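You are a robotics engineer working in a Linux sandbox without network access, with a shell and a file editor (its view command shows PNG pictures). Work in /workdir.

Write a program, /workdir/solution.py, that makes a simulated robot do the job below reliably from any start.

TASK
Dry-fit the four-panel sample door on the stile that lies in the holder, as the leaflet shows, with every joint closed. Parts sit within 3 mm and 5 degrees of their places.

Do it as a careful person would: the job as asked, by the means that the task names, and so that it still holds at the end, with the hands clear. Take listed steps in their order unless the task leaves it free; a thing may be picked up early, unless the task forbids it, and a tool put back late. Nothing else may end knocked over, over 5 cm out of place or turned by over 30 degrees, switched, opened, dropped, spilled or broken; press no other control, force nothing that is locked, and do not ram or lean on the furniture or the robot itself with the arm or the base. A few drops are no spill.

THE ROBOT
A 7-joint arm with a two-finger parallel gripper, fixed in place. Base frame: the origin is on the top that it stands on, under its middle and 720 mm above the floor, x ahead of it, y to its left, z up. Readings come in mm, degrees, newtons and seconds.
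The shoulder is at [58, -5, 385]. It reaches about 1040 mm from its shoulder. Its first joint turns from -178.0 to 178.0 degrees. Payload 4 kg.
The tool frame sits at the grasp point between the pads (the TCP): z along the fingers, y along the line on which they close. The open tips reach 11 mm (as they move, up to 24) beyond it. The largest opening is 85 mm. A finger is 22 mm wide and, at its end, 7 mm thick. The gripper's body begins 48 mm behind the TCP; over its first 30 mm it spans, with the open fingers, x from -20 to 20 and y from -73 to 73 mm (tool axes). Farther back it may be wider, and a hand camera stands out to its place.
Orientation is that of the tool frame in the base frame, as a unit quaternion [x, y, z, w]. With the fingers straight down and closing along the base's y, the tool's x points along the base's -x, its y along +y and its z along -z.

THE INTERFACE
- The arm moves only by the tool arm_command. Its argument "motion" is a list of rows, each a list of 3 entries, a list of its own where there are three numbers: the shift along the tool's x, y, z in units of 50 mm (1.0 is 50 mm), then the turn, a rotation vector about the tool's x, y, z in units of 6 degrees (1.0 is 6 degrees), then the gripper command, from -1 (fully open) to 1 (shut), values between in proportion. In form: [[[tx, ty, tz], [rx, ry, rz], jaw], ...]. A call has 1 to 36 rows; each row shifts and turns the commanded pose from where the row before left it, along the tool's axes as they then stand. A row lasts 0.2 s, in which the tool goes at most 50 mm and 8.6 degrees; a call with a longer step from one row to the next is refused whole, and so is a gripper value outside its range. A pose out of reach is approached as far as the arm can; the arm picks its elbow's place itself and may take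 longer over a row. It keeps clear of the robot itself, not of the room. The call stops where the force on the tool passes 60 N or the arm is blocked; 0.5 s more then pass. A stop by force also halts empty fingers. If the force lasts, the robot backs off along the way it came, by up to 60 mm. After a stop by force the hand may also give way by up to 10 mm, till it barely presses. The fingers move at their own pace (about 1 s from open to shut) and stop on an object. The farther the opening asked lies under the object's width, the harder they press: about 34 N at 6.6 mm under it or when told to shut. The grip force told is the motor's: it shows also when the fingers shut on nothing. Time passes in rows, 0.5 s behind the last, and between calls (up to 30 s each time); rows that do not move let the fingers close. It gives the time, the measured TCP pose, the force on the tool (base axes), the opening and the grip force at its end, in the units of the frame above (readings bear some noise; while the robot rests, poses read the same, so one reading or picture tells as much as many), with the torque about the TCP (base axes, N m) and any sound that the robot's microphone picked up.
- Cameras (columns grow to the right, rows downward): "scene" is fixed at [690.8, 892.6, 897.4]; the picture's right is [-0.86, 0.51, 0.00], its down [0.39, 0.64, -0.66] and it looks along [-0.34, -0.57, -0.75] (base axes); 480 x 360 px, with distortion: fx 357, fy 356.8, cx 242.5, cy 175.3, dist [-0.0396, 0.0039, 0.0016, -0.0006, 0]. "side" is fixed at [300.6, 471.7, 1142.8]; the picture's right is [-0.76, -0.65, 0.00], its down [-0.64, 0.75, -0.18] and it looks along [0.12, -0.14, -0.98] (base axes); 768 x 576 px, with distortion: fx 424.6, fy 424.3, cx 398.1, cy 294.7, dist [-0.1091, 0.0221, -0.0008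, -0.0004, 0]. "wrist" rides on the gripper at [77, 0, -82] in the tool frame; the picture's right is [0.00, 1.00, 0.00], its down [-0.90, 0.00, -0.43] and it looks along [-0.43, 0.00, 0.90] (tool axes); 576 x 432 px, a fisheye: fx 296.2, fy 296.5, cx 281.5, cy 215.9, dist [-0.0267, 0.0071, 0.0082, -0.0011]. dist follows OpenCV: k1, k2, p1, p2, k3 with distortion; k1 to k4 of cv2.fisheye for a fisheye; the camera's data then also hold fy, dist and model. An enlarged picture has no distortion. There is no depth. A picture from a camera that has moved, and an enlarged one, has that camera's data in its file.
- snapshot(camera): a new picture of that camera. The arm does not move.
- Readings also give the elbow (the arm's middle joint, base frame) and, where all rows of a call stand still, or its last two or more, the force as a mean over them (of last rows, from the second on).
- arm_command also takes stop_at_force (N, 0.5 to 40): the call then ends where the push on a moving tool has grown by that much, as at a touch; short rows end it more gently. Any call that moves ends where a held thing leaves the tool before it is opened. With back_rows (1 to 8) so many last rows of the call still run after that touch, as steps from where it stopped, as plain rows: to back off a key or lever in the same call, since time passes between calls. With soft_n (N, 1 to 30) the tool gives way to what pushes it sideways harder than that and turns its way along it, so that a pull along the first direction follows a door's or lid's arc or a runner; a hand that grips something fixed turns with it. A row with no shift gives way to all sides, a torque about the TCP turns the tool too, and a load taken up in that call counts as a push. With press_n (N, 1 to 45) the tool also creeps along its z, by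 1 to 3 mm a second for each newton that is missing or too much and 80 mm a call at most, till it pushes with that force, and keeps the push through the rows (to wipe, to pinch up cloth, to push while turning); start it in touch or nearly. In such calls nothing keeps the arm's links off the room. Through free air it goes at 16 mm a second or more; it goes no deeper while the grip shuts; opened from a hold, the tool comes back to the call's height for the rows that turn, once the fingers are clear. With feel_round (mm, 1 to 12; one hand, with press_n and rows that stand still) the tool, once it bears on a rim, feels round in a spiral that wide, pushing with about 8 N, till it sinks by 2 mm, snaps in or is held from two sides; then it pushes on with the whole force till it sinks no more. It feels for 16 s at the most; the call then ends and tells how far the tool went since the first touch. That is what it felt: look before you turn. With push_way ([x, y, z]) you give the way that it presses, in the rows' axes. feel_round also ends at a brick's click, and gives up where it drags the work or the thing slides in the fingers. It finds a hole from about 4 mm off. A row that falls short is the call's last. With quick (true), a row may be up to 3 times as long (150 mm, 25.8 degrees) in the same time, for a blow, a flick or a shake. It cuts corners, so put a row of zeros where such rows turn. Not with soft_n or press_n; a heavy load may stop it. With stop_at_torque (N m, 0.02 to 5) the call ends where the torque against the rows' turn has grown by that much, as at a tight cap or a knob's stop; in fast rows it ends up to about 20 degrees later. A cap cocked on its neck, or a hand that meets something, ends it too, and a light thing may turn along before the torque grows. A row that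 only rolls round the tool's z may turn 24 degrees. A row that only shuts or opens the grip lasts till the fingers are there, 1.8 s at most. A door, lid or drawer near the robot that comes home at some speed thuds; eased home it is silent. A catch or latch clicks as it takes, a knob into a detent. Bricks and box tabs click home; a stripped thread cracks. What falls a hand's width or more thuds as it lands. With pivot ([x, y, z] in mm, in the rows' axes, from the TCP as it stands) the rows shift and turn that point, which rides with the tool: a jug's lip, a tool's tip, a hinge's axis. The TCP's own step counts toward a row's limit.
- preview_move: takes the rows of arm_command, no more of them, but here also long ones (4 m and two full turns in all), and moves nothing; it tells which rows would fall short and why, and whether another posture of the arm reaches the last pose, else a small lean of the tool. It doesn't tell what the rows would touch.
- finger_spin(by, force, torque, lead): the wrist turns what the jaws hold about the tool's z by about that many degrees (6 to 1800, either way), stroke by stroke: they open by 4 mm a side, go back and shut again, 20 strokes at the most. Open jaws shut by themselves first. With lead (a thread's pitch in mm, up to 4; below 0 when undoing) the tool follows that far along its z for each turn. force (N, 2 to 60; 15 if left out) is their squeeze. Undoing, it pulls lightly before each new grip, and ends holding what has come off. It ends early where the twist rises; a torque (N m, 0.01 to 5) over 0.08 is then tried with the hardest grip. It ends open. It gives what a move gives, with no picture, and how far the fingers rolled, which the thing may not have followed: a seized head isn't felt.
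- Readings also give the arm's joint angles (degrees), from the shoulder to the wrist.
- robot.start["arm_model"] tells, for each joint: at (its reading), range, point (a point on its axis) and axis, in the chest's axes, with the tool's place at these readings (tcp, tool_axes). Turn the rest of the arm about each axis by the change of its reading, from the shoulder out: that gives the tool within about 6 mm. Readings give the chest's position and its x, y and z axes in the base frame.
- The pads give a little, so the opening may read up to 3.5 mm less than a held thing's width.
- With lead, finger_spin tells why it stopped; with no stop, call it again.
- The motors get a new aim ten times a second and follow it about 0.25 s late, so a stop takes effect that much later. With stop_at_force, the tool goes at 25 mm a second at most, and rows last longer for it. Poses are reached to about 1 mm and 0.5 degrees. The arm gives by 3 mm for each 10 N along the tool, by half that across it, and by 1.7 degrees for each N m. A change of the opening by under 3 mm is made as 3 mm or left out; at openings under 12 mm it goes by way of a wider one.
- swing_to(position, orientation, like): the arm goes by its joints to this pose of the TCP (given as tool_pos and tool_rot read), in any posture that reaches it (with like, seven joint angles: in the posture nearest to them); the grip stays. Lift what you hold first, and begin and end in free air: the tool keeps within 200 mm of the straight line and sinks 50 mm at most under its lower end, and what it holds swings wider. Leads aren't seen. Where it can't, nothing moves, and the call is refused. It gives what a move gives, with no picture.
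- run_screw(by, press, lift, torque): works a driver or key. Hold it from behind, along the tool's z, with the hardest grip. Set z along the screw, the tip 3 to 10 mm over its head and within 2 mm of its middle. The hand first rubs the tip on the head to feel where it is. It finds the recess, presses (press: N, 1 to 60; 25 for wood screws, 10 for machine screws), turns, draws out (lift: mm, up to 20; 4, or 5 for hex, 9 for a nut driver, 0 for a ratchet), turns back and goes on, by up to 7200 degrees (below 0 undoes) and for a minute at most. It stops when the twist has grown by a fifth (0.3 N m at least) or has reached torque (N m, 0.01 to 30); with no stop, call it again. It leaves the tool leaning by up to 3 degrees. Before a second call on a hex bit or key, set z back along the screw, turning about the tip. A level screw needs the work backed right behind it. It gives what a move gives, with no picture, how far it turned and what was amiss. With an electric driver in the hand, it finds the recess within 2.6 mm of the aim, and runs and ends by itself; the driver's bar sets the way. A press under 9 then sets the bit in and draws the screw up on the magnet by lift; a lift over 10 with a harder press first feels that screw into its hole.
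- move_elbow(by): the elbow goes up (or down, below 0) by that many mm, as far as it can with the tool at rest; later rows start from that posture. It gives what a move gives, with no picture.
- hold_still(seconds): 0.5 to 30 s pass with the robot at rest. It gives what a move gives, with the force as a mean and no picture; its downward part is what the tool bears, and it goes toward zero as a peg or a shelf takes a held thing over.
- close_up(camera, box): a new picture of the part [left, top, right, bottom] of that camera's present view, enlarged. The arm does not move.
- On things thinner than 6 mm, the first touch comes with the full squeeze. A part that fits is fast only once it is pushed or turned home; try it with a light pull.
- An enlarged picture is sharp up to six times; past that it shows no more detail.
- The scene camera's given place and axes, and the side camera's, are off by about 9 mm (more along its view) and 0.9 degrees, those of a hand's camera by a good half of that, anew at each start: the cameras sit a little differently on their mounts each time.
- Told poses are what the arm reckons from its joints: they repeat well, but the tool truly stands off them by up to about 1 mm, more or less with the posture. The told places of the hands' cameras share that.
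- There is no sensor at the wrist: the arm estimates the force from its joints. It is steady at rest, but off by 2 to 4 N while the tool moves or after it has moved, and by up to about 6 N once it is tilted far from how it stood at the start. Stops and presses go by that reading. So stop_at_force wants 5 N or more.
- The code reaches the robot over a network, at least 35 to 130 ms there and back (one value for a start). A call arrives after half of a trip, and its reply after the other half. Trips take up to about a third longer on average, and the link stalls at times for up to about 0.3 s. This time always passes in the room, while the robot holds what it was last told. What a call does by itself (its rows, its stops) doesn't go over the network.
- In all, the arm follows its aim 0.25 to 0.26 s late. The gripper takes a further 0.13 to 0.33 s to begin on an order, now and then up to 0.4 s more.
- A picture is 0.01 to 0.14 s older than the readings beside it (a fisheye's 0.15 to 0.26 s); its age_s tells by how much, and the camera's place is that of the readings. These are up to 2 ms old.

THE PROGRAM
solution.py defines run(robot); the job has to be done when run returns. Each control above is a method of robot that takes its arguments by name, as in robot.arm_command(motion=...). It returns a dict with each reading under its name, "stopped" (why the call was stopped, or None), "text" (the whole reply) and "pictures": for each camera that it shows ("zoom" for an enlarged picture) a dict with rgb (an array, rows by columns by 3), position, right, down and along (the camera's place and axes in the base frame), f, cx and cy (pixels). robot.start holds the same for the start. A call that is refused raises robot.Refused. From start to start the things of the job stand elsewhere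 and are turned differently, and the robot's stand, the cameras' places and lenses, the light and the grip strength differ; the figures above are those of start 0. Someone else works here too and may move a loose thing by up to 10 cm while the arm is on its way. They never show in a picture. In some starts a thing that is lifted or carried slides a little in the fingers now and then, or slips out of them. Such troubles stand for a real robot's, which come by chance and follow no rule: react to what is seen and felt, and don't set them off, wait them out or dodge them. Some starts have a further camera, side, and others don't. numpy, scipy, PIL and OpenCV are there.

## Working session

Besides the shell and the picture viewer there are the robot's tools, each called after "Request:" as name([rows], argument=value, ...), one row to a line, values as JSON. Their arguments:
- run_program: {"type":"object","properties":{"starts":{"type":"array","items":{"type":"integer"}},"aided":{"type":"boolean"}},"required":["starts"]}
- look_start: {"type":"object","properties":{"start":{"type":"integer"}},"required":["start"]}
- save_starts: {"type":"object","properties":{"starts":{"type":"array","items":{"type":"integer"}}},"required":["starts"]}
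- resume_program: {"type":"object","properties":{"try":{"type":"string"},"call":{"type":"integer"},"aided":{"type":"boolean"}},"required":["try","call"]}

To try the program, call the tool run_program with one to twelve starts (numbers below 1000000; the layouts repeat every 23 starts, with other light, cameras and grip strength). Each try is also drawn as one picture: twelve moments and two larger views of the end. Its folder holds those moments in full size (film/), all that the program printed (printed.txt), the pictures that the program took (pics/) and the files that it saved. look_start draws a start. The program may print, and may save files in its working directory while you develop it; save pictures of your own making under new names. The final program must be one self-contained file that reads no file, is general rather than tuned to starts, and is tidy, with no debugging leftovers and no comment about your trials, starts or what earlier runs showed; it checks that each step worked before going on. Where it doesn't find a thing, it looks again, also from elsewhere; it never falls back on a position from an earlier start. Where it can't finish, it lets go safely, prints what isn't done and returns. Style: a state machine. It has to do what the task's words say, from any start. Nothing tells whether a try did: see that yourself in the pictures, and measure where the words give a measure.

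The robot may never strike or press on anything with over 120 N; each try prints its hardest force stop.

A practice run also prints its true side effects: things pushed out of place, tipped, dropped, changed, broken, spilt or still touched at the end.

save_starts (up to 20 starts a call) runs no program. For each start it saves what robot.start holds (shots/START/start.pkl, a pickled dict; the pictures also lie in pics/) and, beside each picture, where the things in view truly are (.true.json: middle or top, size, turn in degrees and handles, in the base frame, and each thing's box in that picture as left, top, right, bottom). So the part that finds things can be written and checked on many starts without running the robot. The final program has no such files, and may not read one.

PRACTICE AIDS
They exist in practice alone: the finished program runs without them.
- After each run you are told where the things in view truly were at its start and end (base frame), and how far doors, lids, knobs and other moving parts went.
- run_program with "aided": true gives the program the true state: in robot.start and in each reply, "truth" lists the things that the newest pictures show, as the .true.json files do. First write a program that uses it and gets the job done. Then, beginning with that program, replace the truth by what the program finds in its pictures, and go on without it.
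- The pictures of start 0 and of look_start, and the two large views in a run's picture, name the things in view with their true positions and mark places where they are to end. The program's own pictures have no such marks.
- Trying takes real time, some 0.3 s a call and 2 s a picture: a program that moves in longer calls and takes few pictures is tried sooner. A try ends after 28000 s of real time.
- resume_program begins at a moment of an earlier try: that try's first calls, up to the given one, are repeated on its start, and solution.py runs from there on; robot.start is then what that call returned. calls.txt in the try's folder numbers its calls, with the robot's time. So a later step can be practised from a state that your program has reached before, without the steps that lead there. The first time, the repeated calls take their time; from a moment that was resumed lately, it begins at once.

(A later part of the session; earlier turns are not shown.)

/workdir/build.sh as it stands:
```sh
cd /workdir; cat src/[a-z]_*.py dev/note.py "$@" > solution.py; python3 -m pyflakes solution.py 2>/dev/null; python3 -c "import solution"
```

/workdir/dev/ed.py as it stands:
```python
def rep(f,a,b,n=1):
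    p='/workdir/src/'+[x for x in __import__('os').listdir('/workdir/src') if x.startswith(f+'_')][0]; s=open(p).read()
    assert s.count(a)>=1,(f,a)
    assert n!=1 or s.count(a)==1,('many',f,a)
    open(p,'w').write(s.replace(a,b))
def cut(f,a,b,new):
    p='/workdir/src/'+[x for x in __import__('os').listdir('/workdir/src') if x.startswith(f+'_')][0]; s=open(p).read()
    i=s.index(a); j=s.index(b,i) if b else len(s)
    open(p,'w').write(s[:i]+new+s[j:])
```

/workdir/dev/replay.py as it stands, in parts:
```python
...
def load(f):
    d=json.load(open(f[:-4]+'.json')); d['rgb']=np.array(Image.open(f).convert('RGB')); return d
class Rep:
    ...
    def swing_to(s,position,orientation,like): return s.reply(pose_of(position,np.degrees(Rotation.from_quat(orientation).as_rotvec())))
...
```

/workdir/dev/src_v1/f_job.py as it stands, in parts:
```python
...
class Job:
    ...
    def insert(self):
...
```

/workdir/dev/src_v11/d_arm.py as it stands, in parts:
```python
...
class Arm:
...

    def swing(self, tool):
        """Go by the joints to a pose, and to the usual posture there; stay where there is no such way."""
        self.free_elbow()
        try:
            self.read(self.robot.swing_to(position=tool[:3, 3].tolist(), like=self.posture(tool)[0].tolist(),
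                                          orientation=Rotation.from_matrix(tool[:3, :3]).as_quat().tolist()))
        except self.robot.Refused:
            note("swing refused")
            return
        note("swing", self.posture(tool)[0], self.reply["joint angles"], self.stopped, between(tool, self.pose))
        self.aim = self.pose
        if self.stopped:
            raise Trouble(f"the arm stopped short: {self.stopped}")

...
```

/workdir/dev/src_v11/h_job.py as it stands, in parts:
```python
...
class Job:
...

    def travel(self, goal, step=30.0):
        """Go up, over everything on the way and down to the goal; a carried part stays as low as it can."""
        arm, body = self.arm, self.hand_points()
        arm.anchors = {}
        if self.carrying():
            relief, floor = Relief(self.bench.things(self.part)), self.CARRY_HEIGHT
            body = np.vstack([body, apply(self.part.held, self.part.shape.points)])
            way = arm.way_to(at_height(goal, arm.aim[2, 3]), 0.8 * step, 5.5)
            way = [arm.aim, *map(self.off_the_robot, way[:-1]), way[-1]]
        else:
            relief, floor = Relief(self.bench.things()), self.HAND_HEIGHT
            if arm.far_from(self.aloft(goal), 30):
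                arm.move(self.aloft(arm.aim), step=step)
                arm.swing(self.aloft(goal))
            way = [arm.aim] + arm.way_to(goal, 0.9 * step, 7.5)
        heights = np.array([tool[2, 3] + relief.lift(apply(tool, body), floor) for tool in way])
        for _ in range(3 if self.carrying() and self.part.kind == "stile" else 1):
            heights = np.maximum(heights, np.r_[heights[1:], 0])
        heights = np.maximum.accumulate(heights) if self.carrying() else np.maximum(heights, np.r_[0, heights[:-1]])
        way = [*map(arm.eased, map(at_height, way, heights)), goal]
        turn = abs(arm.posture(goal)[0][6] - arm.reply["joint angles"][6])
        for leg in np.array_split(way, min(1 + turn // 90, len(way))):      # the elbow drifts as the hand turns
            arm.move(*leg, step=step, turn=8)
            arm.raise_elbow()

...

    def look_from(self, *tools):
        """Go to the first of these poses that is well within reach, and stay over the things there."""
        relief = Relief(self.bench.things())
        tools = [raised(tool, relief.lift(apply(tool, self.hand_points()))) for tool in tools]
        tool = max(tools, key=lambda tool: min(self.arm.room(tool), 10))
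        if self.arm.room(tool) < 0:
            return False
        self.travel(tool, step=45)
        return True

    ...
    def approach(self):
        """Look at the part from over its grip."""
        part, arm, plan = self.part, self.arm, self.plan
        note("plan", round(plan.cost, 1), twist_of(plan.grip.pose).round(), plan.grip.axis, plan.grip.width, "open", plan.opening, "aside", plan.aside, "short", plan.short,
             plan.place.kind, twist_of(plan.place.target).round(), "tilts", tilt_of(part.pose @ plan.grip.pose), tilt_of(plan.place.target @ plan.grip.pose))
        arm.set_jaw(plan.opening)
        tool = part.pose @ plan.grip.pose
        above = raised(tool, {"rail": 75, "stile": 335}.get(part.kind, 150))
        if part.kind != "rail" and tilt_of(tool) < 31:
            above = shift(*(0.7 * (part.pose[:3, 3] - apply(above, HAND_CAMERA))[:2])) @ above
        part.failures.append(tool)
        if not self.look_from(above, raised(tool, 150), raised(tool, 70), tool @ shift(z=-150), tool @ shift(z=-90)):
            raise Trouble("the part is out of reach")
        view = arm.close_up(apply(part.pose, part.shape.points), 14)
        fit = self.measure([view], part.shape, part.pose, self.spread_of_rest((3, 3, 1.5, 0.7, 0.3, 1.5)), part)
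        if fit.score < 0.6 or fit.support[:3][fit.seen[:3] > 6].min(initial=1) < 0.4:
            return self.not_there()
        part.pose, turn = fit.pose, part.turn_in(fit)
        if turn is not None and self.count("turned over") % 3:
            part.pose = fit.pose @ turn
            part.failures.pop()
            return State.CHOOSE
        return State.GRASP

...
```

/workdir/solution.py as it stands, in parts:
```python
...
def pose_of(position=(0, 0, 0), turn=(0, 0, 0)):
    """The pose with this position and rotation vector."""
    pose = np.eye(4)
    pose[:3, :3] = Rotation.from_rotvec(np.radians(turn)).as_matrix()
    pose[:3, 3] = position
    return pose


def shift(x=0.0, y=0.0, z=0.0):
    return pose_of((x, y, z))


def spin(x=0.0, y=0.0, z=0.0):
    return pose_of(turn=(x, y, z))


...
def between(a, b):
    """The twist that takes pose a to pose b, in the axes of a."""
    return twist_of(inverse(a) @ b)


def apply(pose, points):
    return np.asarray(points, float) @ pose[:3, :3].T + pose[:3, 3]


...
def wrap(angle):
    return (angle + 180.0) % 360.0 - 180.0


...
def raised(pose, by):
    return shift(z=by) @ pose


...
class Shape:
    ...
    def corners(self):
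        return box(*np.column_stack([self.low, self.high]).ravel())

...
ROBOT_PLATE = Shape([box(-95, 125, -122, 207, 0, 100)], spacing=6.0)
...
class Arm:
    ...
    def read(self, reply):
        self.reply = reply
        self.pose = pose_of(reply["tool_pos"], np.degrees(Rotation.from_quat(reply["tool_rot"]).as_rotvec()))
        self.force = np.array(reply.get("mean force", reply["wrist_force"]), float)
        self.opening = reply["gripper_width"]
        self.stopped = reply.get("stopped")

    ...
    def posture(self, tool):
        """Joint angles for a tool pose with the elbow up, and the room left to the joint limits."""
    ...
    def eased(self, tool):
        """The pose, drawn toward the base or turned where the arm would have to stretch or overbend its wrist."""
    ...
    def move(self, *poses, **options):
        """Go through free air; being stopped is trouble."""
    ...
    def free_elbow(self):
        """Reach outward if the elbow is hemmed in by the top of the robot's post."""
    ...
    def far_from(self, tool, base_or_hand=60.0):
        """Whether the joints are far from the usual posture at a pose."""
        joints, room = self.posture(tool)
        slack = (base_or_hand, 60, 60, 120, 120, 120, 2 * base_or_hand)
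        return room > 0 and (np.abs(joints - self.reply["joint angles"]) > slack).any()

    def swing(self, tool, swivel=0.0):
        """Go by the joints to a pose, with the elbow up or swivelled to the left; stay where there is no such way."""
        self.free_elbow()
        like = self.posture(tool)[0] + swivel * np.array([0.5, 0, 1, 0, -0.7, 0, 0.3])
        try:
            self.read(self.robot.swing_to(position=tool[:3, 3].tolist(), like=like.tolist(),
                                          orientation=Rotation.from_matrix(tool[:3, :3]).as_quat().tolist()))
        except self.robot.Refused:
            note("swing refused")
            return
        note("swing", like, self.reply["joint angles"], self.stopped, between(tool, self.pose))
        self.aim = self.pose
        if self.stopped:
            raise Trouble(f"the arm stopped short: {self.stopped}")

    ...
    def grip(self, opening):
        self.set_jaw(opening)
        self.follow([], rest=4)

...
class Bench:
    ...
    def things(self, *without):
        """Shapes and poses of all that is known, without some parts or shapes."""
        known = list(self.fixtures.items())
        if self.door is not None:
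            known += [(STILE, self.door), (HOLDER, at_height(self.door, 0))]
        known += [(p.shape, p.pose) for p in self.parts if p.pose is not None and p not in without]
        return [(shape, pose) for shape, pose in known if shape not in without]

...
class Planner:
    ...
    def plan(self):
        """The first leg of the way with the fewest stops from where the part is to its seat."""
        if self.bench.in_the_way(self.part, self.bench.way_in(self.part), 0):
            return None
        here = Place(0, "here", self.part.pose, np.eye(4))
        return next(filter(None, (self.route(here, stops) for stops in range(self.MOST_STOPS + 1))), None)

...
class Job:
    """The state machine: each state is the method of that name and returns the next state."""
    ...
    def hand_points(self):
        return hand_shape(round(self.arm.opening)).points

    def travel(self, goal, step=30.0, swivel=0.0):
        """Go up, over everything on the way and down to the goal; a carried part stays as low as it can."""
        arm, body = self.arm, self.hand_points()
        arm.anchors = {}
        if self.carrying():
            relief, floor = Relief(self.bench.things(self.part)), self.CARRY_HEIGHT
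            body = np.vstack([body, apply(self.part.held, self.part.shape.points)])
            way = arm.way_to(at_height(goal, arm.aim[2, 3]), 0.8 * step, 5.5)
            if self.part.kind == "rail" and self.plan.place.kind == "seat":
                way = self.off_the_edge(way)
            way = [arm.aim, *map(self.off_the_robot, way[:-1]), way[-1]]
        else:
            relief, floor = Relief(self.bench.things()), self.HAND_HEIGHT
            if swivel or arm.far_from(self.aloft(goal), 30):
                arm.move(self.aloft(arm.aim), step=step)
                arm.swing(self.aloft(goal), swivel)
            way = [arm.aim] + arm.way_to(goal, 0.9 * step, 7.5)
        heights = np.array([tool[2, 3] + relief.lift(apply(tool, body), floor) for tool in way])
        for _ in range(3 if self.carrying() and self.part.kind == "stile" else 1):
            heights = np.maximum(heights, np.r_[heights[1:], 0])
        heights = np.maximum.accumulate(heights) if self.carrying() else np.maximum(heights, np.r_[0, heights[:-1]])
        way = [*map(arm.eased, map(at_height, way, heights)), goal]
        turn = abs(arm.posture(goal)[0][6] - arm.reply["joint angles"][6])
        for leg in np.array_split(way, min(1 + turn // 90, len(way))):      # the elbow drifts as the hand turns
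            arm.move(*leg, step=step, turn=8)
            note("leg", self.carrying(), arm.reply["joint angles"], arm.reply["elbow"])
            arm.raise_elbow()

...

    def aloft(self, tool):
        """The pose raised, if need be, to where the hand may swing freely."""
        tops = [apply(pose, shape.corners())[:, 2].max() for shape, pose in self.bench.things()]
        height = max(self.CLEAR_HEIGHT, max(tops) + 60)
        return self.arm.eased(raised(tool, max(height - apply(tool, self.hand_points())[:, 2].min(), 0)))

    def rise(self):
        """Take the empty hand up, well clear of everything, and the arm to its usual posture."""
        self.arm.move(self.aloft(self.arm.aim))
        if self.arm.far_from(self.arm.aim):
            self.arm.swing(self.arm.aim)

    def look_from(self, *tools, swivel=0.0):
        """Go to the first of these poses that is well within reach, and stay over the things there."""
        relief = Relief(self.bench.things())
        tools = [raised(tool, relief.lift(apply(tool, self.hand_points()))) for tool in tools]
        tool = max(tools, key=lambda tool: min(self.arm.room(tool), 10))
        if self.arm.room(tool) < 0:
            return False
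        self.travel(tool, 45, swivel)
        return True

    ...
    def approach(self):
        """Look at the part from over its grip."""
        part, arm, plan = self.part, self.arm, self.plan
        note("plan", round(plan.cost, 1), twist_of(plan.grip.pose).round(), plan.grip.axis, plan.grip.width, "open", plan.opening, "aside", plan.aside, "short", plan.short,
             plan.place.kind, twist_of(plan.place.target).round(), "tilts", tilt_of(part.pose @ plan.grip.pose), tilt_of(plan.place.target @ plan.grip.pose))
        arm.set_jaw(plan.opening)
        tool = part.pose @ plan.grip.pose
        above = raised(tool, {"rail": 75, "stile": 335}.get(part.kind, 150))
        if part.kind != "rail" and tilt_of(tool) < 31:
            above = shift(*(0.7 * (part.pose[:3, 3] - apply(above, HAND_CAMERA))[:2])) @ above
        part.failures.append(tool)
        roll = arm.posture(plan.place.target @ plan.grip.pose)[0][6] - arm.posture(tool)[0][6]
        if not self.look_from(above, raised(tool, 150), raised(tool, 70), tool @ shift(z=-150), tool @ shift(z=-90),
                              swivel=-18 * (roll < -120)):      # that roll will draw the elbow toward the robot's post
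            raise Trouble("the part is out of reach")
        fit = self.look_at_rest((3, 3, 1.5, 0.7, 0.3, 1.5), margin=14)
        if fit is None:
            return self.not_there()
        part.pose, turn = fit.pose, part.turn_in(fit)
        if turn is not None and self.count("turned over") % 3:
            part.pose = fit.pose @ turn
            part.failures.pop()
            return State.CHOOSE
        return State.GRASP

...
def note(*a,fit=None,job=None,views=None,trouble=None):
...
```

```bash
cd /workdir && python3 - <<'E'
exec(open('dev/ed.py').read())
rep('d','''    def swing(self, tool, swivel=0.0):
        """Go by the joints to a pose, with the elbow up or swivelled to the left; stay where there is no such way."""
        self.free_elbow()
        like = self.posture(tool)[0] + swivel * np.array([0.5, 0, 1, 0, -0.7, 0, 0.3])
        try:
            self.read(self.robot.swing_to(position=tool[:3, 3].tolist(), like=like.tolist(),
''','''    def swing(self, tool):
        """Go by the joints to a pose, and to the usual posture there; stay where there is no such way."""
        self.free_elbow()
        try:
            self.read(self.robot.swing_to(position=tool[:3, 3].tolist(), like=self.posture(tool)[0].tolist(),
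''')
rep('d','''note("swing", like,''','''note("swing", self.posture(tool)[0],''')
rep('h','''    def travel(self, goal, step=30.0, swivel=0.0):''','''    def travel(self, goal, step=30.0):''')
rep('h','''            if swivel or arm.far_from(self.aloft(goal), 30):
                arm.move(self.aloft(arm.aim), step=step)
                arm.swing(self.aloft(goal), swivel)
''','''            if arm.far_from(self.aloft(goal), 30):
                arm.move(self.aloft(arm.aim), step=step)
                arm.swing(self.aloft(goal))
''')
rep('h','''    def look_from(self, *tools, swivel=0.0):''','''    def look_from(self, *tools):''')
rep('h','''        self.travel(tool, 45, swivel)''','''        self.travel(tool, step=45)''')
rep('h','''        roll = arm.posture(plan.place.target @ plan.grip.pose)[0][6] - arm.posture(tool)[0][6]
        if not self.look_from(above, raised(tool, 150), raised(tool, 70), tool @ shift(z=-150), tool @ shift(z=-90),
                              swivel=-18 * (roll < -120)):      # that roll will draw the elbow toward the robot's post
''','''        if not self.look_from(above, raised(tool, 150), raised(tool, 70), tool @ shift(z=-150), tool @ shift(z=-90)):
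''')
cut('h','    def aloft(self, tool):','    def rise(self):','''    def aloft(self, tool):
        """The pose raised, if need be, to where the hand may swing freely; rolled if the wrist would pass its stop."""
        def lifted(low):
            return self.arm.eased(raised(low, max(height - apply(low, self.hand_points())[:, 2].min(), 0)))

        tops = [apply(pose, shape.corners())[:, 2].max() for shape, pose in self.bench.things()]
        height = max(self.CLEAR_HEIGHT, max(tops) + 60)
        roll = self.arm.posture(lifted(tool))[0][6] - self.arm.posture(tool)[0][6]
        return lifted(tool @ spin(z=wrap(roll)) if abs(roll) > 180 else tool)

''')
E
sh build.sh; python3 - <<'E'
import sys; sys.path.insert(0,'/workdir')
from solution import *
import pickle,glob
class R: start=pickle.load(open(sorted(glob.glob('/workdir/shots/*/start.pkl'))[0],'rb'))
job=Job(R); arm=job.arm
job.bench.things=lambda *a:[(ROBOT_PLATE,np.eye(4))]
t=pose_of([332.6,-298.2,13.3],[-69.1,-69.3,68.9])@pose_of([0,-8,40],[-112,112,28])
for x in (t,raised(t,75)):
    print(arm.posture(x)[0].round(), arm.posture(job.aloft(x))[0].round(), between(x,job.aloft(x)).round())
E
grep -v "^   fit\|^   in hand\|steer\|^place\|^slots\|^leg\|^swing" runs/059_start134/log.txt | awk '/== CARRY wide rail .step 2. 685/{f=1} f' | cut -c1-200 | grep -v "^seated\|^== LOWER\|^== RELEASE\|^== ENTER\|^== CHOOSE\|^elbow" | head -150
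```

```text
[ -98.   80.    0.  122.  -94.   62. -156.] [ -98.   19.    0.  130.  -69.   70. -162.] [ 308.   -1. -162.    0.    0.  -51.]
[ -98.   68.    0.  129.  -92.   61. -161.] [ -98.   19.    0.  130.  -69.   70. -167.] [ 240.   -1. -126.   -0.    0.  -46.]
== CARRY wide rail (step 2) 685.3 [-93.9, 74.8, 9.7, 124.7, -90.9, 70.4, -158.1]
== ALIGN wide rail (step 2) 703.0 [1.1, 28.6, -20.0, 117.0, 0.1, 62.5, -21.0]
== INSPECT wide rail (step 2) 724.0 [1.6, 26.4, -20.0, 116.5, -0.5, 64.8, -21.0]
in door 0.87
groove 91.85791668399825
gap [-1.3 -1.4] 
== APPROACH short panel (step 3) 736.8 [8.5, 3.8, -13.0, 120.4, -2.7, 65.3, 160.1]
plan 26.6 [ 25.   0.  26. 178.  -0.  23.] 1 16.0 open 32.0 aside 0 short 21 seat [265. 179.  79.  -0.  -0. -90.] tilts 15.360023409517671 15.0128478206462
== GRASP short panel (step 3) 750.1 [54.7, 50.1, -15.7, 67.5, 6.1, 49.9, 23.5]
opening 16.0 force [-0.7  -0.62  1.19] off [ 0.59 -0.68 -1.45  0.44  0.15 -0.02]
== CARRY short panel (step 3) 764.4 [58.5, 64.6, -14.3, 57.4, 7.6, 45.3, 22.9]
== ALIGN short panel (step 3) 774.1 [78.7, 9.3, 33.1, 121.9, 7.7, 60.5, -139.6]
   higher end -3.24 [  0.15   0.57 144.75  -0.03   0.01  -0.08]
== INSPECT short panel (step 3) 799.8 [70.6, 24.3, 29.8, 132.3, -4.0, 34.5, -128.7]
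in door 0.9
gap [0.2 0.2] 
== APPROACH long panel (step 3) 818.7 [23.4, 22.2, -4.1, 109.0, -8.6, 66.8, 157.3]
plan 18.4 [ 16.   0.  26. 177.  -0.  31.] 1 16.0 open 32.0 aside 0 short 6 seat [265. 354.  79.  -0.  -0. -90.] tilts 20.594683561069406 20.012847803424698
== GRASP long panel (step 3) 833.0 [58.3, 44.7, -15.4, 80.7, 5.4, 36.3, 19.3]
opening 16.0 force [-0.3  -0.83  0.81] off [ 0.74  1.05 -0.13 -0.57  0.24 -0.03]
== CARRY long panel (step 3) 846.9 [61.5, 58.4, -13.3, 75.1, 7.4, 28.0, 18.0]
== ALIGN long panel (step 3) 857.9 [81.2, 32.6, 26.2, 89.1, -3.7, 79.0, -145.5]
   higher end -3.5 [  0.18   0.3  144.39  -0.18   0.08  -0.09]
== INSPECT long panel (step 3) 886.6 [78.9, 44.3, 23.0, 95.5, -7.5, 61.8, -144.7]
in door 0.85
gap [0.4 0.5] 
== APPROACH short muntin (step 4) 905.2 [45.3, 33.8, 0.7, 88.5, -15.1, 72.9, 141.7]
plan 9.2 [ 11.   0.  17. 179.  -0.  16.] 1 26.0 open 42.0 aside 0 short 0 seat [265. 179. 121.  -0.  -0. -90.] tilts 9.972931256568263 10.012847854543677
== GRASP short muntin (step 4) 926.1 [53.7, 54.7, 2.3, 62.0, 3.5, 72.1, -151.7]
opening 25.9 force [-0.24  0.84  1.03] off [ 1.04 -0.36 -0.28  0.21  0.21  0.23]
== CARRY short muntin (step 4) 940.4 [51.3, 59.6, 1.9, 76.5, 4.8, 52.6, -151.5]
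SHORT [-45.1 -29.8  -0.8  -0.1  -0.2   1.7] [1.  0.9 1.1] stopped in row 18: the held thing left the tool; the commanded pose is now the measured one
TROUBLE Trouble('the arm stopped short: stopped in row 18: the held thing left the tool; the commanded pose is now the measured one')
== RECOVER short muntin (step 4) 944.6 [49.6, 17.5, 1.7, 116.3, 7.7, 53.7, -144.4]
== SURVEY short muntin (step 4) 951.9 [49.6, 10.2, 1.6, 107.3, 6.8, 69.9, -142.3]
survey #89
[('short muntin (step 4)', None), ('long muntin (step 4)', [427.4, 193.5, 14.3, 0.2, 0.2, 82.4]), ('short panel (step 5)', [215.1, 638.2, 48.3, 0.6, 0.0, 90.7]), ('long panel (step 5)', [155.7, 637.0,
== HUNT short muntin (step 4) 988.1 [66.5, 46.1, -9.0, 38.9, 7.7, 83.3, -3.1]
hull [1.92]
hunt short muntin (step 4) [ 331.  240.   15. -131. -121.   -5.] #90
hull [10.06  9.77  9.68]
fallen [(0.93, 1085), (0.4, 1141), (0.93, 1087), (0.43, 1155), (0.93, 1085), (0.45, 1046)]
found [335.  240.1  12.9  71.   66.4  66.6] 0.9315734321445253 [0.77 0.97 0.97 0.98 0.93 0.93] #91
no plan short muntin (step 4) [335. 240.  13.  71.  66.  67.]
== APPROACH long muntin (step 4) 1020.4 [49.6, 16.7, -2.3, 111.6, 4.9, 52.4, 76.8]
plan 2.7 [ 29.   0.  17. 179.   0. -19.] 1 26.0 open 42.0 aside 0 short 0 seat [265. 354. 121.  -0.   0.  90.] tilts 12.014317958691615 12.012847837650451
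== GRASP long muntin (step 4) 1038.4 [38.3, 33.9, 14.1, 109.8, 3.2, 44.3, 53.8]
opening 25.9 force [0.54 1.43 1.06] off [-0.86 -0.19  0.27 -0.15 -0.15  0.06]
== CARRY long muntin (step 4) 1053.0 [44.6, 51.8, 12.1, 101.0, -1.0, 36.5, 46.8]
== ALIGN long muntin (step 4) 1057.5 [72.7, 33.2, 11.0, 89.1, 0.2, 69.7, 27.1]
   higher end -3.36 [-0.17  0.34 82.11 -0.1  -0.02  0.15]
   higher end -3.71 [-0.01  0.33 73.71  0.12 -0.06  0.13]
== INSPECT long muntin (step 4) 1084.6 [72.8, 38.5, 10.7, 95.0, -0.4, 57.7, 26.3]
in door 0.99
gap [-0.1 -0.1] 
no plan short muntin (step 4) [335. 240.  13.  71.  66.  67.]
== SURVEY short muntin (step 4) 1094.1 [44.8, 31.0, -0.5, 84.6, -13.8, 79.1, 139.2]
survey #107
[('short muntin (step 4)', None), ('short panel (step 5)', [214.8, 638.3, 45.3, 0.9, 0.8, 90.6]), ('long panel (step 5)', [154.4, 637.4, 44.6, -0.4, -0.6, 90.5]), ('top stile (step 6)', [373.7, 298.7,
== HUNT short muntin (step 4) 1128.6 [82.0, 30.0, 3.2, 64.3, -1.6, 83.6, 1.5]
hull [1.77]
hunt short muntin (step 4) [228. 317.  30. -66. -61.  77.] #108
hull [4.92 4.89 4.78]
fallen [(0.53, 508), (0.47, 226), (0.43, 378), (0.31, 361), (0.47, 487), (0.37, 385)]
hull [1.45]
hunt short muntin (step 4) [ 225.   91.   57. -109.   86.   65.] #109
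hull [4.08 3.99 3.97]
fallen [(0.43, 827), (0.44, 425), (0.26, 669), (0.32, 418), (0.23, 655), (0.27, 452)]
hull [1.41]
hunt short muntin (step 4) [334. 244.  17. -58. -68.  75.] #110
hull [8.93 8.69 8.27]
fallen [(0.94, 1083), (0.55, 972), (0.94, 1083), (0.48, 1152), (0.75, 1091), (0.42, 1055)]
found [334.8 239.8  13.3 -71.  -66.3  66.6] 0.944788266461462 [0.81 0.98 0.98 0.99 0.93 0.94] #111
no plan short muntin (step 4) [335. 240.  13. -71. -66.  67.]
== MAKE_ROOM short muntin (step 4) 1248.5 [48.6, 17.4, -3.8, 110.1, 5.4, 53.5, 76.4]
== APPROACH top stile (step 6) 1248.5 [48.6, 17.4, -3.8, 110.1, 5.4, 53.5, 76.4]
plan 25.0 [ 36.   0.   8. 174.   0. -47.] 1 26.0 open 42.0 aside 0 short 0.0 spot [105. 373.  20.   0.   0.  60.] tilts 29.946383190310733 30.000000000000004
groove 21.937377451227043
== GRASP top stile (step 6) 1268.9 [57.8, 30.1, 11.1, 82.4, 14.3, 91.0, 40.8]
opening 25.9 force [1.13 0.74 1.37] off [-0.41 -0.38  0.99  0.03 -0.25 -0.22]
== CARRY top stile (step 6) 1290.7 [61.4, 64.2, 8.7, 75.4, 8.9, 66.7, 29.1]
== ALIGN top stile (step 6) 1297.2 [79.4, 62.9, 7.6, 81.0, -15.1, 67.6, -4.1]
TROUBLE Trouble('the part slipped out')
== RECOVER top stile (step 6) 1300.5 [82.2, 57.2, 7.7, 96.6, -16.5, 42.6, -3.2]
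== SURVEY top stile (step 6) 1310.4 [83.9, 28.6, 10.6, 83.4, -9.0, 85.0, -11.6]
survey #116
still there short muntin (step 4) 0.96 377
[('short muntin (step 4)', [334.8, 239.8, 13.3, -71.0, -66.3, 66.6]), ('short panel (step 5)', [215.3, 638.2, 49.3, 0.5, 0.0, 90.7]), ('long panel (step 5)', [155.9, 636.9, 50.4, 1.1, 0.5, 90.4]), ('t
== HUNT top stile (step 6) 1350.3 [66.4, 46.2, -8.6, 38.8, 6.8, 83.4, -2.8]
hull [2.64]
freed (114.2, 153.0, 773.1) [122.1, 227.0, 732.8] [76.2, 34.3, -17.8, 68.8, 10.1, 81.6, -7.2] None
hunt top stile (step 6) [ 88. 380.  35.  18.   8.  54.] #117
hull [8.94 8.52 8.28]
fallen [(0.99, 1591), (0.44, 1737), (0.73, 2760), (0.5, 1682), (0.99, 1592), (0.45, 1742), (0.73, 2758), (0.49, 1687), (0.7, 2762), (0.49, 1668), (0.94, 1597), (0.43, 1746)]
found [102.2 375.   73.  -14.6   9.   60.3] 0.9938528278729529 [1.   0.99 1.   0.99 1.   0.99] #118
groove 54.61157134082066
== APPROACH short muntin (step 4) 1385.6 [61.3, 21.1, -4.1, 103.8, -17.5, 62.5, 119.9]
plan 75.9 [ 55.  22.  -0.  86. -31. -31.] 2 30.0 open 64.0 aside 9 short 0.0 slot [336. 639.  68.  71. -68.  69.] tilts 40.06206248235296 48.858364100424964
== GRASP short muntin (step 4) 1425.2 [51.0, 55.0, -15.6, 77.3, 26.2, 89.2, 11.6]
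opening 30.1 force [1.34 1.33 0.91] off [ 0.05  0.31 -0.32 -0.05 -0.08 -0.31]
== CARRY short muntin (step 4) 1439.5 [51.0, 67.3, -14.3, 76.1, 29.6, 78.6, 8.6]
== ALIGN short muntin (step 4) 1447.8 [94.7, 67.1, 15.7, 61.3, 41.6, 58.1, -112.3]
   higher end -2.6 [ 0.27 -0.54  5.3  -0.11 -0.37 -0.09]
== APPROACH short muntin (step 4) 1465.5 [93.8, 64.9, 14.2, 59.9, 41.8, 61.3, -109.9]
plan 27.7 [ 29.   0.  12. 166.   0. -69.] 1 26.0 open 42.0 aside 0 short 0.0 spot [ 357. -275.   15.    0.    0.  -90.] tilts 45.34660688621831 45.00000000000001
== GRASP short muntin (step 4) 1488.0 [46.4, 43.4, -13.9, 95.0, -74.5, 17.4, 104.8]
opening 25.9 force [ 0.33 -0.34  1.7 ] off [ 0.39  1.02  0.03 -0.07  0.26 -0.07]
== CARRY short muntin (step 4) 1501.9 [49.2, 55.7, -10.3, 96.6, -116.5, 19.7, 150.3]
== ALIGN short muntin (step 4) 1515.9 [-53.7, 73.2, 13.2, 68.0, -31.3, 84.6, -10.8]
== APPROACH short muntin (step 4) 1524.1 [-54.0, 68.7, 13.3, 70.3, -30.8, 86.9, -11.4]
plan 5.0 [ 18.   0.  17. 178.  -0.  23.] 1 26.0 open 42.0 aside 0 short 0 seat [265. 179. 121.  -0.  -0. -90.] tilts 15.063773900188725 15.0128478206462
== GRASP short muntin (step 4) 1538.0 [-63.3, 41.3, -16.5, 96.0, 0.6, 55.3, 139.6]
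opening 25.9 force [-0.74 -0.85  1.35] off [ 0.85  0.26  0.14 -0.06  0.04 -0.43]
== CARRY short muntin (step 4) 1552.2 [-58.4, 51.8, -14.5, 105.9, 2.4, 34.4, 136.7]
== ALIGN short muntin (step 4) 1565.4 [73.3, 13.7, 29.0, 123.4, 4.6, 55.2, -136.9]
   higher end -3.56 [ 0.09  0.48 81.78 -0.07  0.16  0.11]
   higher end -3.27 [-0.26 -0.03 74.15 -0.29  0.08  0.12]
== INSPECT short muntin (step 4) 1594.9 [72.8, 24.2, 29.5, 129.6, -1.1, 39.0, -133.6]
in door 0.98
gap [-0.   0.5] 
== APPROACH short panel (step 5) 1613.7 [23.4, 18.8, -4.3, 105.0, -8.1, 74.3, 155.6]
plan 2.0 [ 11.   0.  27. 179.  -0.  16.] 1 16.0 open 32.0 aside 0 short 0 seat [265. 179. 164.  -0.  -0. -90.] tilts 10.330096250607001 10.012847854543677
== GRASP short panel (step 5) 1625.8 [65.2, 45.5, -15.8, 75.2, 10.1, 50.9, 9.1]
opening 16.0 force [0.91 0.38 1.19] off [-0.91 -0.37 -0.34  0.19  0.17  0.34]
== CARRY short panel (step 5) 1640.0 [68.6, 60.0, -13.5, 67.4, 12.2, 43.9, 7.8]
== ALIGN short panel (step 5) 1649.7 [74.1, 7.5, 29.2, 122.2, 4.9, 58.1, -138.0]
BLOCKED at [-0.25  0.6  62.45 -0.33 -0.25 -0.14] 63.5 [-1.15  3.91  8.12]
== BACK_OFF short panel (step 5) 1664.9 [68.8, 11.1, 29.5, 128.3, -2.0, 45.8, -128.3]
== ALIGN short panel (step 5) 1668.1 [70.2, 5.2, 29.3, 123.8, 1.5, 55.4, -131.9]
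   higher end -3.3 [-0.08  0.11 60.1  -0.24 -0.1  -0.21]
== INSPECT short panel (step 5) 1689.4 [70.1, 10.4, 32.2, 129.8, -3.9, 43.9, -125.4]
in door 0.9
gap [0.6 0.5] 
== APPROACH long panel (step 5) 1707.8 [25.8, 15.8, -1.2, 100.3, -8.7, 82.0, 155.7]
plan 2.0 [ 15.   0.  27. 180.   0.   0.] 1 16.0 open 32.0 aside 0 short 0 seat [265. 354. 164.  -0.   0.  90.] tilts 1.0971111043283375 0.012925636857840607
== GRASP long panel (step 5) 1719.6 [79.2, 47.3, -1.6, 67.9, -0.2, 64.4, 10.2]
opening 16.0 force [0.2  0.88 1.16] off [ 0.22 -0.47 -0.17  0.19  0.43  0.2 ]
== CARRY long panel (step 5) 1734.0 [80.8, 63.9, -1.6, 54.6, 1.2, 60.7, 8.4]
== ALIGN long panel (step 5) 1738.8 [58.1, 21.9, -1.4, 100.0, -1.8, 58.5, 31.4]
BLOCKED at [ 0.92 -0.22 61.87  0.08 -0.56 -0.06] 63.5 [ 0.19 -0.48  4.36]
== BACK_OFF long panel (step 5) 1750.0 [57.8, 25.6, -2.0, 104.3, -1.7, 49.9, 31.5]
== ALIGN long panel (step 5) 1753.2 [57.6, 22.1, -2.3, 99.7, -1.4, 58.4, 31.0]
   higher end -3.71 [-0.38  0.16 59.45  0.15 -0.24 -0.07]
== INSPECT long panel (step 5) 1775.4 [58.3, 26.0, -3.0, 102.9, 1.1, 51.7, 28.2]
in door 0.89
gap [0.5 0.4] 
== APPROACH top stile (step 6) 1784.7 [46.0, 28.6, 1.3, 80.2, -14.3, 85.8, 138.1]
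plan 5.7 [ -0.  -0.  16.   0. 180.   0.] 1 26.0 open 42.0 aside 0 short 0 seat [265. 269. 212.  -0.   0.  90.] tilts 16.33466718300902 0.012925636857840607
groove 36.55810855321529
== GRASP top stile (step 6) 1791.9 [76.4, 33.5, -11.8, 96.8, 7.1, 66.9, 149.9]
```

```bash
cd /workdir && awk '/== CARRY long panel .step 3/{f=1} /== INSPECT long panel .step 3/{f=0} f' runs/059_start116/log.txt | cut -c1-200 | head -90; cat src/g_steer.py
```

```text
== CARRY long panel (step 3) 400.5 [53.3, 64.7, -17.7, 66.3, -15.0, 33.0, 66.2]
leg True [68.8, 46.2, 10.9, 71.7, -20.8, 60.6, -5.9] [175.0, 282.0, 674.8]
leg True [84.5, 40.0, 35.8, 74.5, -17.0, 83.8, -76.9] [92.9, 271.0, 704.9]
elbow 14.980136455052502 [77.3, 37.9, 21.6, 74.2, -9.2, 82.2, -83.6] None [ 0.06 -0.11  0.39  0.08 -0.   -0.07]
leg True [91.4, 40.4, 41.3, 86.0, -6.5, 86.2, -139.8] [60.1, 276.0, 702.0]
elbow 23.96850823094121 [79.1, 36.4, 19.3, 85.8, 3.7, 85.5, -151.9] None [-0.3   0.06  0.78 -0.09 -0.16  0.21]
== ALIGN long panel (step 3) 414.8 [79.1, 36.4, 19.3, 85.8, 3.7, 85.5, -151.9]
   fit [-1.21 -1.2   0.95  0.1   0.26  0.05] sup [0.73 0.89 0.8  0.88 0.66 0.86] seen [  4. 100.   9.  85.   4.  45.] score 0.89 #80
   in hand [-1.83  0.12  1.53 -0.77  0.36 -0.08]
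   fit [ 0.38 -0.56 -1.16  0.05 -0.02  0.01] sup [0.89 0.9  0.9  0.88 0.87 0.88] seen [11. 55. 14. 44.  9. 23.] score 0.92 #81
   fit [ 1.32  0.28 -0.74  0.32  0.03  0.11] sup [0.94 0.93 0.93 0.94 0.95 0.95] seen [169. 634. 114. 218.  39. 195.] score 0.93 #82
   fit [ 0.44 -0.88  0.7  -0.09 -0.36  0.03] sup [0.73 0.89 0.84 0.88 0.66 0.85] seen [  4. 109.  11.  86.   4.  45.] score 0.89 #83
   fit [-1.39  0.26 -1.71  0.37 -0.25 -0.01] sup [0.25 0.84 0.95 0.86 0.85 0.75] seen [  5. 118.  76.  93.  15.  49.] score 0.88 #84
   fit [-1.02  0.28 -1.66  0.37 -0.22 -0.04] sup [0.12 0.76 0.88 0.79 0.72 0.61] seen [  5. 128.  67. 100.  14.  51.] score 0.78 #85
   fit [ 4.28  0.3  -1.65  0.38 -0.18 -0.05] sup [0.25 0.84 0.95 0.86 0.85 0.76] seen [  5. 118.  76.  93.  15.  50.] score 0.88 #86
   fit [-0.68  0.26 -1.67  0.35 -0.23 -0.04] sup [0.28 0.78 0.89 0.81 0.74 0.63] seen [ 27. 131.  71. 101.  13.  53.] score 0.76 #87
   fit [ 0.35  0.29 -1.72  0.36 -0.19 -0.05] sup [0.11 0.85 0.86 0.87 0.5  0.82] seen [  5. 102.  77.  82.  14.  47.] score 0.78 #88
   fit [ 1.12  0.27 -1.61  0.37 -0.27 -0.03] sup [0.24 0.73 0.87 0.78 0.74 0.51] seen [ 28. 133.  68.  99.  13.  53.] score 0.73 #89
   fit [-1.12  0.28 -1.78  0.38 -0.24 -0.01] sup [0.12 0.85 0.81 0.87 0.41 0.83] seen [ 4. 88. 80. 71.  9. 44.] score 0.73 #90
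   in hand [-3.1  -0.47  0.58 -0.48 -0.17 -0.1 ]
      steer [  0.3   0.  184.3] [ 0.1   0.14  0.04 -0.05 -0.07  0.04] [ 0.9  1.6 -1.4]
== ENTER long panel (step 3) 417.8 [78.5, 36.8, 19.3, 86.9, 3.4, 83.8, -151.3]
      steer [  0.3   0.  156. ] [ 0.29 -0.56  0.34 -0.05 -0.07  0.04] [ 1.8  0.4 -0.7]
      steer [  0.3   0.  153.2] [ 0.19 -0.56 -0.2  -0.05 -0.07  0.04] [ 1.7  0.7 -0.3]
      steer [  0.3   0.  150.7] [-0.51 -0.16 -0.1  -0.05 -0.07  0.04] [ 1.4  1.3 -0.8]
      steer [  0.3   0.  150.1] [-0.11  0.64 -0.46 -0.05 -0.07  0.04] [ 1.4  2.  -0.8]
      steer [  0.3   0.  150. ] [ 0.29  0.14  0.44 -0.05 -0.07  0.04] [ 2.5  1.8 -1.1]
      steer [  0.3   0.  147.2] [ 0.43 -0.39 -1.56 -0.2   0.09 -0.  ] [2.4 2.5 2.6]
      steer [  0.3   0.  144.4] [ 1.49 -0.26 -2.26 -0.05 -0.07  0.04] [2.2 3.5 5.4]
BLOCKED at [ -1.19   0.26 146.66   0.05   0.07  -0.04] 148.0 [2.23 3.53 5.43]
== BACK_OFF long panel (step 3) 426.7 [78.4, 40.0, 18.9, 89.0, 2.6, 78.8, -151.8]
== ALIGN long panel (step 3) 429.9 [78.7, 36.2, 19.6, 86.5, 3.5, 84.7, -151.1]
   fit [ 1.32  0.56 -1.33  0.08 -2.34  0.08] sup [0.64 0.87 0.77 0.87 0.6  0.85] seen [  4. 104.  12.  88.   3.  44.] score 0.86 #91
   in hand [-1.78  0.07 -0.74 -0.4  -2.52 -0.01]
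   fit [ 0.23 -0.43 -1.39  0.06 -0.02  0.01] sup [0.94 0.97 0.98 0.96 0.93 0.97] seen [11. 61. 14. 51.  9. 25.] score 0.97 #92
   fit [ 1.28  0.25 -0.66  0.33  0.03  0.11] sup [0.94 0.92 0.91 0.94 0.94 0.94] seen [169. 639. 116. 217.  39. 195.] score 0.92 #93
   fit [ 0.61 -0.65  0.06  0.05 -0.87 -0.03] sup [0.64 0.92 0.84 0.91 0.61 0.87] seen [  4. 115.  19.  90.   3.  44.] score 0.92 #94
   fit [-1.16  0.22 -1.56  0.35 -0.54 -0.01] sup [0.21 0.86 0.97 0.89 0.74 0.76] seen [  5. 124.  75.  98.  13.  48.] score 0.89 #95
   fit [-1.5   0.24 -1.48  0.36 -0.53 -0.03] sup [0.18 0.81 0.9  0.85 0.67 0.64] seen [  5. 135.  75. 105.  16.  50.] score 0.81 #96
   fit [ 4.43  0.27 -1.49  0.36 -0.44 -0.06] sup [0.21 0.86 0.97 0.89 0.74 0.76] seen [  5. 123.  75.  98.  13.  48.] score 0.89 #97
   fit [-0.57  0.23 -1.45  0.32 -0.48 -0.04] sup [0.19 0.79 0.91 0.83 0.74 0.58] seen [ 26. 139.  70. 106.  12.  51.] score 0.78 #98
   fit [ 1.36  0.27 -1.58  0.36 -0.46 -0.04] sup [0.06 0.89 0.88 0.92 0.44 0.85] seen [  5. 102.  76.  85.   9.  43.] score 0.8 #99
   fit [ 1.6   0.21 -1.35  0.31 -0.53 -0.06] sup [0.13 0.78 0.89 0.83 0.77 0.53] seen [ 26. 143.  66. 105.  12.  52.] score 0.77 #100
   fit [-0.06  0.25 -1.69  0.37 -0.57 -0.02] sup [0.08 0.9  0.83 0.92 0.4  0.87] seen [ 4. 92. 80. 74.  6. 41.] score 0.75 #101
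   in hand [-2.23 -0.37 -2.28 -0.   -3.93 -0.04]
      steer [  1.1   0.  184.3] [-0.29 -0.26  1.03 -0.12  0.09  0.01] [ 1.4  1.7 -0.9]
== ENTER long panel (step 3) 433.0 [77.8, 34.2, 19.2, 89.9, 2.4, 80.1, -150.3]
      steer [  1.1   0.  156. ] [ 0.11  0.24  0.83 -0.12  0.09  0.01] [ 1.   2.3 -0.6]
      steer [  1.1   0.  152.7] [ 0.07  0.14 -0.2  -0.12 -0.06  0.01] [ 1.6  2.  -0.4]
      steer [  1.1   0.  150.2] [-0.02  0.01  0.01 -0.1   0.11 -0.07] [ 1.8  2.  -0.7]
      steer [  1.1   0.  147.2] [ 0.22 -0.09 -1.36 -0.1   0.27 -0.07] [1.6 2.  2.3]
      steer [  1.1   0.  144.4] [ 0.32  0.11 -1.96 -0.1   0.27 -0.07] [1.7 2.9 4.8]
BLOCKED at [  0.79  -0.11 146.36   0.1   -0.27   0.07] 148.0 [1.73 2.86 4.81]
== BACK_OFF long panel (step 3) 439.6 [77.7, 37.4, 18.9, 92.2, 1.7, 75.0, -150.7]
== ALIGN long panel (step 3) 442.8 [77.9, 33.4, 19.5, 89.3, 2.6, 81.4, -150.0]
   fit [ 0.81  0.51 -0.52 -0.14 -2.35  0.09] sup [0.4  0.89 0.85 0.89 0.31 0.86] seen [  4. 103.  36.  86.   3.  43.] score 0.87 #102
   in hand [-1.39  0.15 -2.74 -0.15 -6.29  0.05]
   fit [ 0.16 -0.39 -0.84  0.07 -0.02  0.02] sup [0.94 0.89 0.98 0.88 0.94 0.86] seen [12. 70. 15. 59.  9. 27.] score 0.91 #103
   fit [ 1.29  0.18 -0.6   0.32  0.03  0.12] sup [0.94 0.91 0.89 0.93 0.93 0.93] seen [169. 642. 117. 217.  39. 196.] score 0.9 #104
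   fit [ 0.36 -0.74 -0.33 -0.09 -0.76 -0.04] sup [0.6  0.91 0.92 0.9  0.58 0.87] seen [  3. 105.  46.  85.   3.  40.] score 0.9 #105
   fit [-1.56  0.22 -1.35  0.35 -0.32 -0.  ] sup [0.21 0.86 0.98 0.88 0.64 0.77] seen [  5. 112.  74.  91.   9.  43.] score 0.89 #106
   fit [-1.58  0.24 -1.27  0.38 -0.35 -0.02] sup [0.15 0.81 0.9  0.84 0.54 0.66] seen [  5. 127.  73.  99.  11.  48.] score 0.8 #107
   fit [ 4.17  0.26 -1.28  0.37 -0.26 -0.03] sup [0.21 0.86 0.97 0.89 0.63 0.79] seen [  5. 112.  74.  91.   9.  43.] score 0.89 #108
   fit [ 0.41  0.24 -1.24  0.37 -0.33 -0.02] sup [0.19 0.77 0.88 0.81 0.68 0.56] seen [ 25. 133.  71. 100.  13.  51.] score 0.76 #109
   fit [ 0.85  0.25 -1.36  0.37 -0.28 -0.02] sup [0.08 0.89 0.86 0.91 0.42 0.87] seen [ 4. 97. 77. 79.  6. 40.] score 0.78 #110
   fit [-1.38  0.24 -1.2   0.39 -0.39  0.  ] sup [0.18 0.77 0.88 0.81 0.69 0.57] seen [ 24. 136.  69. 101.  12.  51.] score 0.76 #111
   fit [ 1.96  0.24 -1.41  0.33 -0.26 -0.03] sup [0.06 0.84 0.81 0.9  0.34 0.78] seen [ 4. 97. 80. 76.  5. 47.] score 0.72 #112
   in hand [-2.38 -0.38 -4.57  0.11 -7.37  0.03]
      steer [  0.3   0.  184.3] [-0.43 -0.11  0.4  -0.13 -0.36 -0.19] [ 1.4  1.4 -0.5]
== ENTER long panel (step 3) 445.9 [77.2, 31.5, 19.2, 93.0, 1.5, 76.3, -149.3]
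      steer [  0.3   0.  156. ] [-0.33 -0.61  0.7  -0.13 -0.36 -0.19] [ 1.   1.2 -1.4]
      steer [  0.3   0.  152.8] [-0.03  0.59  0.   -0.13 -0.36 -0.19] [ 1.8  1.2 -1.6]
      steer [  0.3   0.  150.3] [-0.33 -0.51 -0.2  -0.13 -0.36 -0.19] [ 1.4  1.8 -0.7]
      steer [  0.3   0.  150.1] [ 0.17  0.59 -0.24 -0.07 -0.27 -0.09] [ 1.3  1.6 -0.6]
      steer [  0.3   0.  150. ] [ 0.27  0.59 -0.4  -0.13 -0.36 -0.19] [ 1.4  1.6 -0.7]
      steer [  0.3   0.  149.9] [-0.61 -0.34  0.32  0.01 -0.19 -0.08] [2.  1.9 0.6]
      steer [  0.3   0.  149.8] [-0.71 -0.48  0.22 -0.15 -0.19 -0.11] [2.  1.9 0.7]
      steer [  0.3   0.  149.7] [ 0.79 -0.08  0.42 -0.15 -0.19 -0.11] [ 2.4  1.4 -0. ]
      steer [  0.3   0.  149.6] [ 0.79 -0.08  0.22 -0.15 -0.19 -0.11] [ 2.4  1.4 -0.2]
      steer [  0.3   0.  147.2] [ 0.53  0.12 -1.57 -0.15 -0.03 -0.11] [1.9 1.6 4.3]
      steer [  0.3   0.  144.4] [ 0.89 -0.28 -2.38 -0.15 -0.19 -0.11] [1.  1.8 4.7]
BLOCKED at [ -0.56   0.28 146.78   0.15   0.19   0.11] 148.0 [0.97 1.82 4.71]
== BACK_OFF long panel (step 3) 459.4 [76.9, 34.7, 18.8, 95.3, 0.7, 70.9, -149.5]
== ALIGN long panel (step 3) 462.5 [77.3, 31.2, 19.3, 91.8, 1.6, 78.2, -149.1]
   fit [ 2.07  0.62 -2.13 -0.31 -3.55 -0.09] sup [0.95 0.92 0.94 0.92 0.97 0.89] seen [  3. 100.  40.  81.   2.  37.] score 0.93 #113
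   in hand [ -0.06   0.25  -6.41  -0.19 -10.92  -0.08]
   fit [-0.13 -0.58 -1.21  0.07 -0.02 -0.01] sup [0.83 0.92 0.86 0.92 0.79 0.94] seen [13. 78. 17. 67. 10. 27.] score 0.92 #114
   fit [ 1.21  0.11 -0.47  0.33  0.04  0.13] sup [0.95 0.92 0.9  0.93 0.94 0.94] seen [169. 642. 117. 217.  39. 196.] score 0.91 #115
   fit [-0.13 -1.03  1.22 -0.08  0.01  0.06] sup [0.92 0.88 0.91 0.88 0.93 0.85] seen [ 3. 99. 46. 80.  2. 37.] score 0.89 #116
   fit [-0.54  0.14 -1.99  0.23 -0.56  0.02] sup [0.54 0.9  0.95 0.9  0.71 0.91] seen [  4. 108.  75.  86.   6.  41.] score 0.9 #117


# ----------------------------------------------------------------------------
# Steering a held part into its place
# ----------------------------------------------------------------------------

class Steering:
    """Takes a held part down over a place, and learns on the way by how much the arm misses."""

    TOUCH = 10.0        # N: ends a move that should meet nothing
    DEPTH = 3.6         # how far a part is eased into an opening

    def __init__(self, arm, part, grip, place, aside):
        self.arm, self.part, self.grip, self.place, self.aside = arm, part, grip, place, np.array(aside)
        self.half_length = np.abs(place.rest[0, :3]) @ part.shape.high
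        self.trim = self.last_trim = np.zeros(6)

    def misfit(self):
        """The twist from the place to the held part, taken at its foot."""
        return between(self.place.site, self.arm.pose @ self.part.held @ inverse(self.place.rest))

    def height(self):
        return self.misfit()[2]

    def higher_end(self):
        misfit = self.misfit()
        return misfit[2] + np.radians(abs(misfit[4])) * self.half_length

    def steer(self, height, gain=(0.5, 0.5, 0.3, 0, 0, 0), **options):
        """Take the part's foot to a height over the place; gives what is missing."""
        goal = np.r_[self.aside, height, 0, 0, 0]
        tool = self.place.site @ from_twist(goal + self.trim) @ self.place.rest @ inverse(self.part.held)
        self.arm.follow([tool], step=6, turn=1.5, rest=2, **options)
        if not self.grip.holds(self.arm.opening):
            raise Trouble("the part slipped out")
        error = goal - self.misfit()
        self.last_trim, self.trim = self.trim, np.clip(self.trim + np.multiply(gain, error), -2, 2)
        note("      steer", goal[:3].round(1), error.round(2), self.arm.force.round(1))
        return error

    def sink(self, height, **options):
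        self.steer(height, (0.3, 0.3, 0, 0, 0, 0), **options)

    def square_up(self, height):
        """Turn the part in free air until it stands as it should."""
        slack = np.array([0.5, 1.5, 1]) * np.r_[1, [min(np.degrees(0.35 / self.half_length), 0.4)] * 2]
        for count in range(14):
            error = self.steer(height, (0.5,) * 6)
            if (np.abs(error[3:]) < slack * (1 + count / 14)).all():
                self.trim[3:] = self.last_trim[3:]
                break

    def ease_in(self, gate):
        """Line the part up just over an opening and ease it in; False if the hand is held up."""
        if self.height() > gate + 14:
            self.steer(gate + 8, stop_at_force=self.TOUCH)
            if self.arm.stopped:
                return False
        height = min(self.height(), gate + 8)
        for count in range(8):
            height = max(height - 2.5, min(height, gate + 2.2) - 0.1)
            error = self.steer(height)
            if height < gate + 2.4 and norm(error[:2]) < 0.3 + 0.04 * count:
                break
        self.trim[:2] = self.last_trim[:2]
        self.sink(gate - 0.8)
        self.sink(gate - self.DEPTH)
        return not self.arm.stopped and self.height() < gate - self.DEPTH / 2

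    def lower(self, short, force):
        """Go down until the part bears with this force, or is that far short of its place."""
        for height in np.r_[np.arange(self.height() - 30, short + 8, -30), short or -3.5]:
            self.sink(height, stop_at_force=force)
            if self.arm.stopped:
                break
        note("seated at", self.misfit().round(2), self.arm.force, self.arm.stopped)
```

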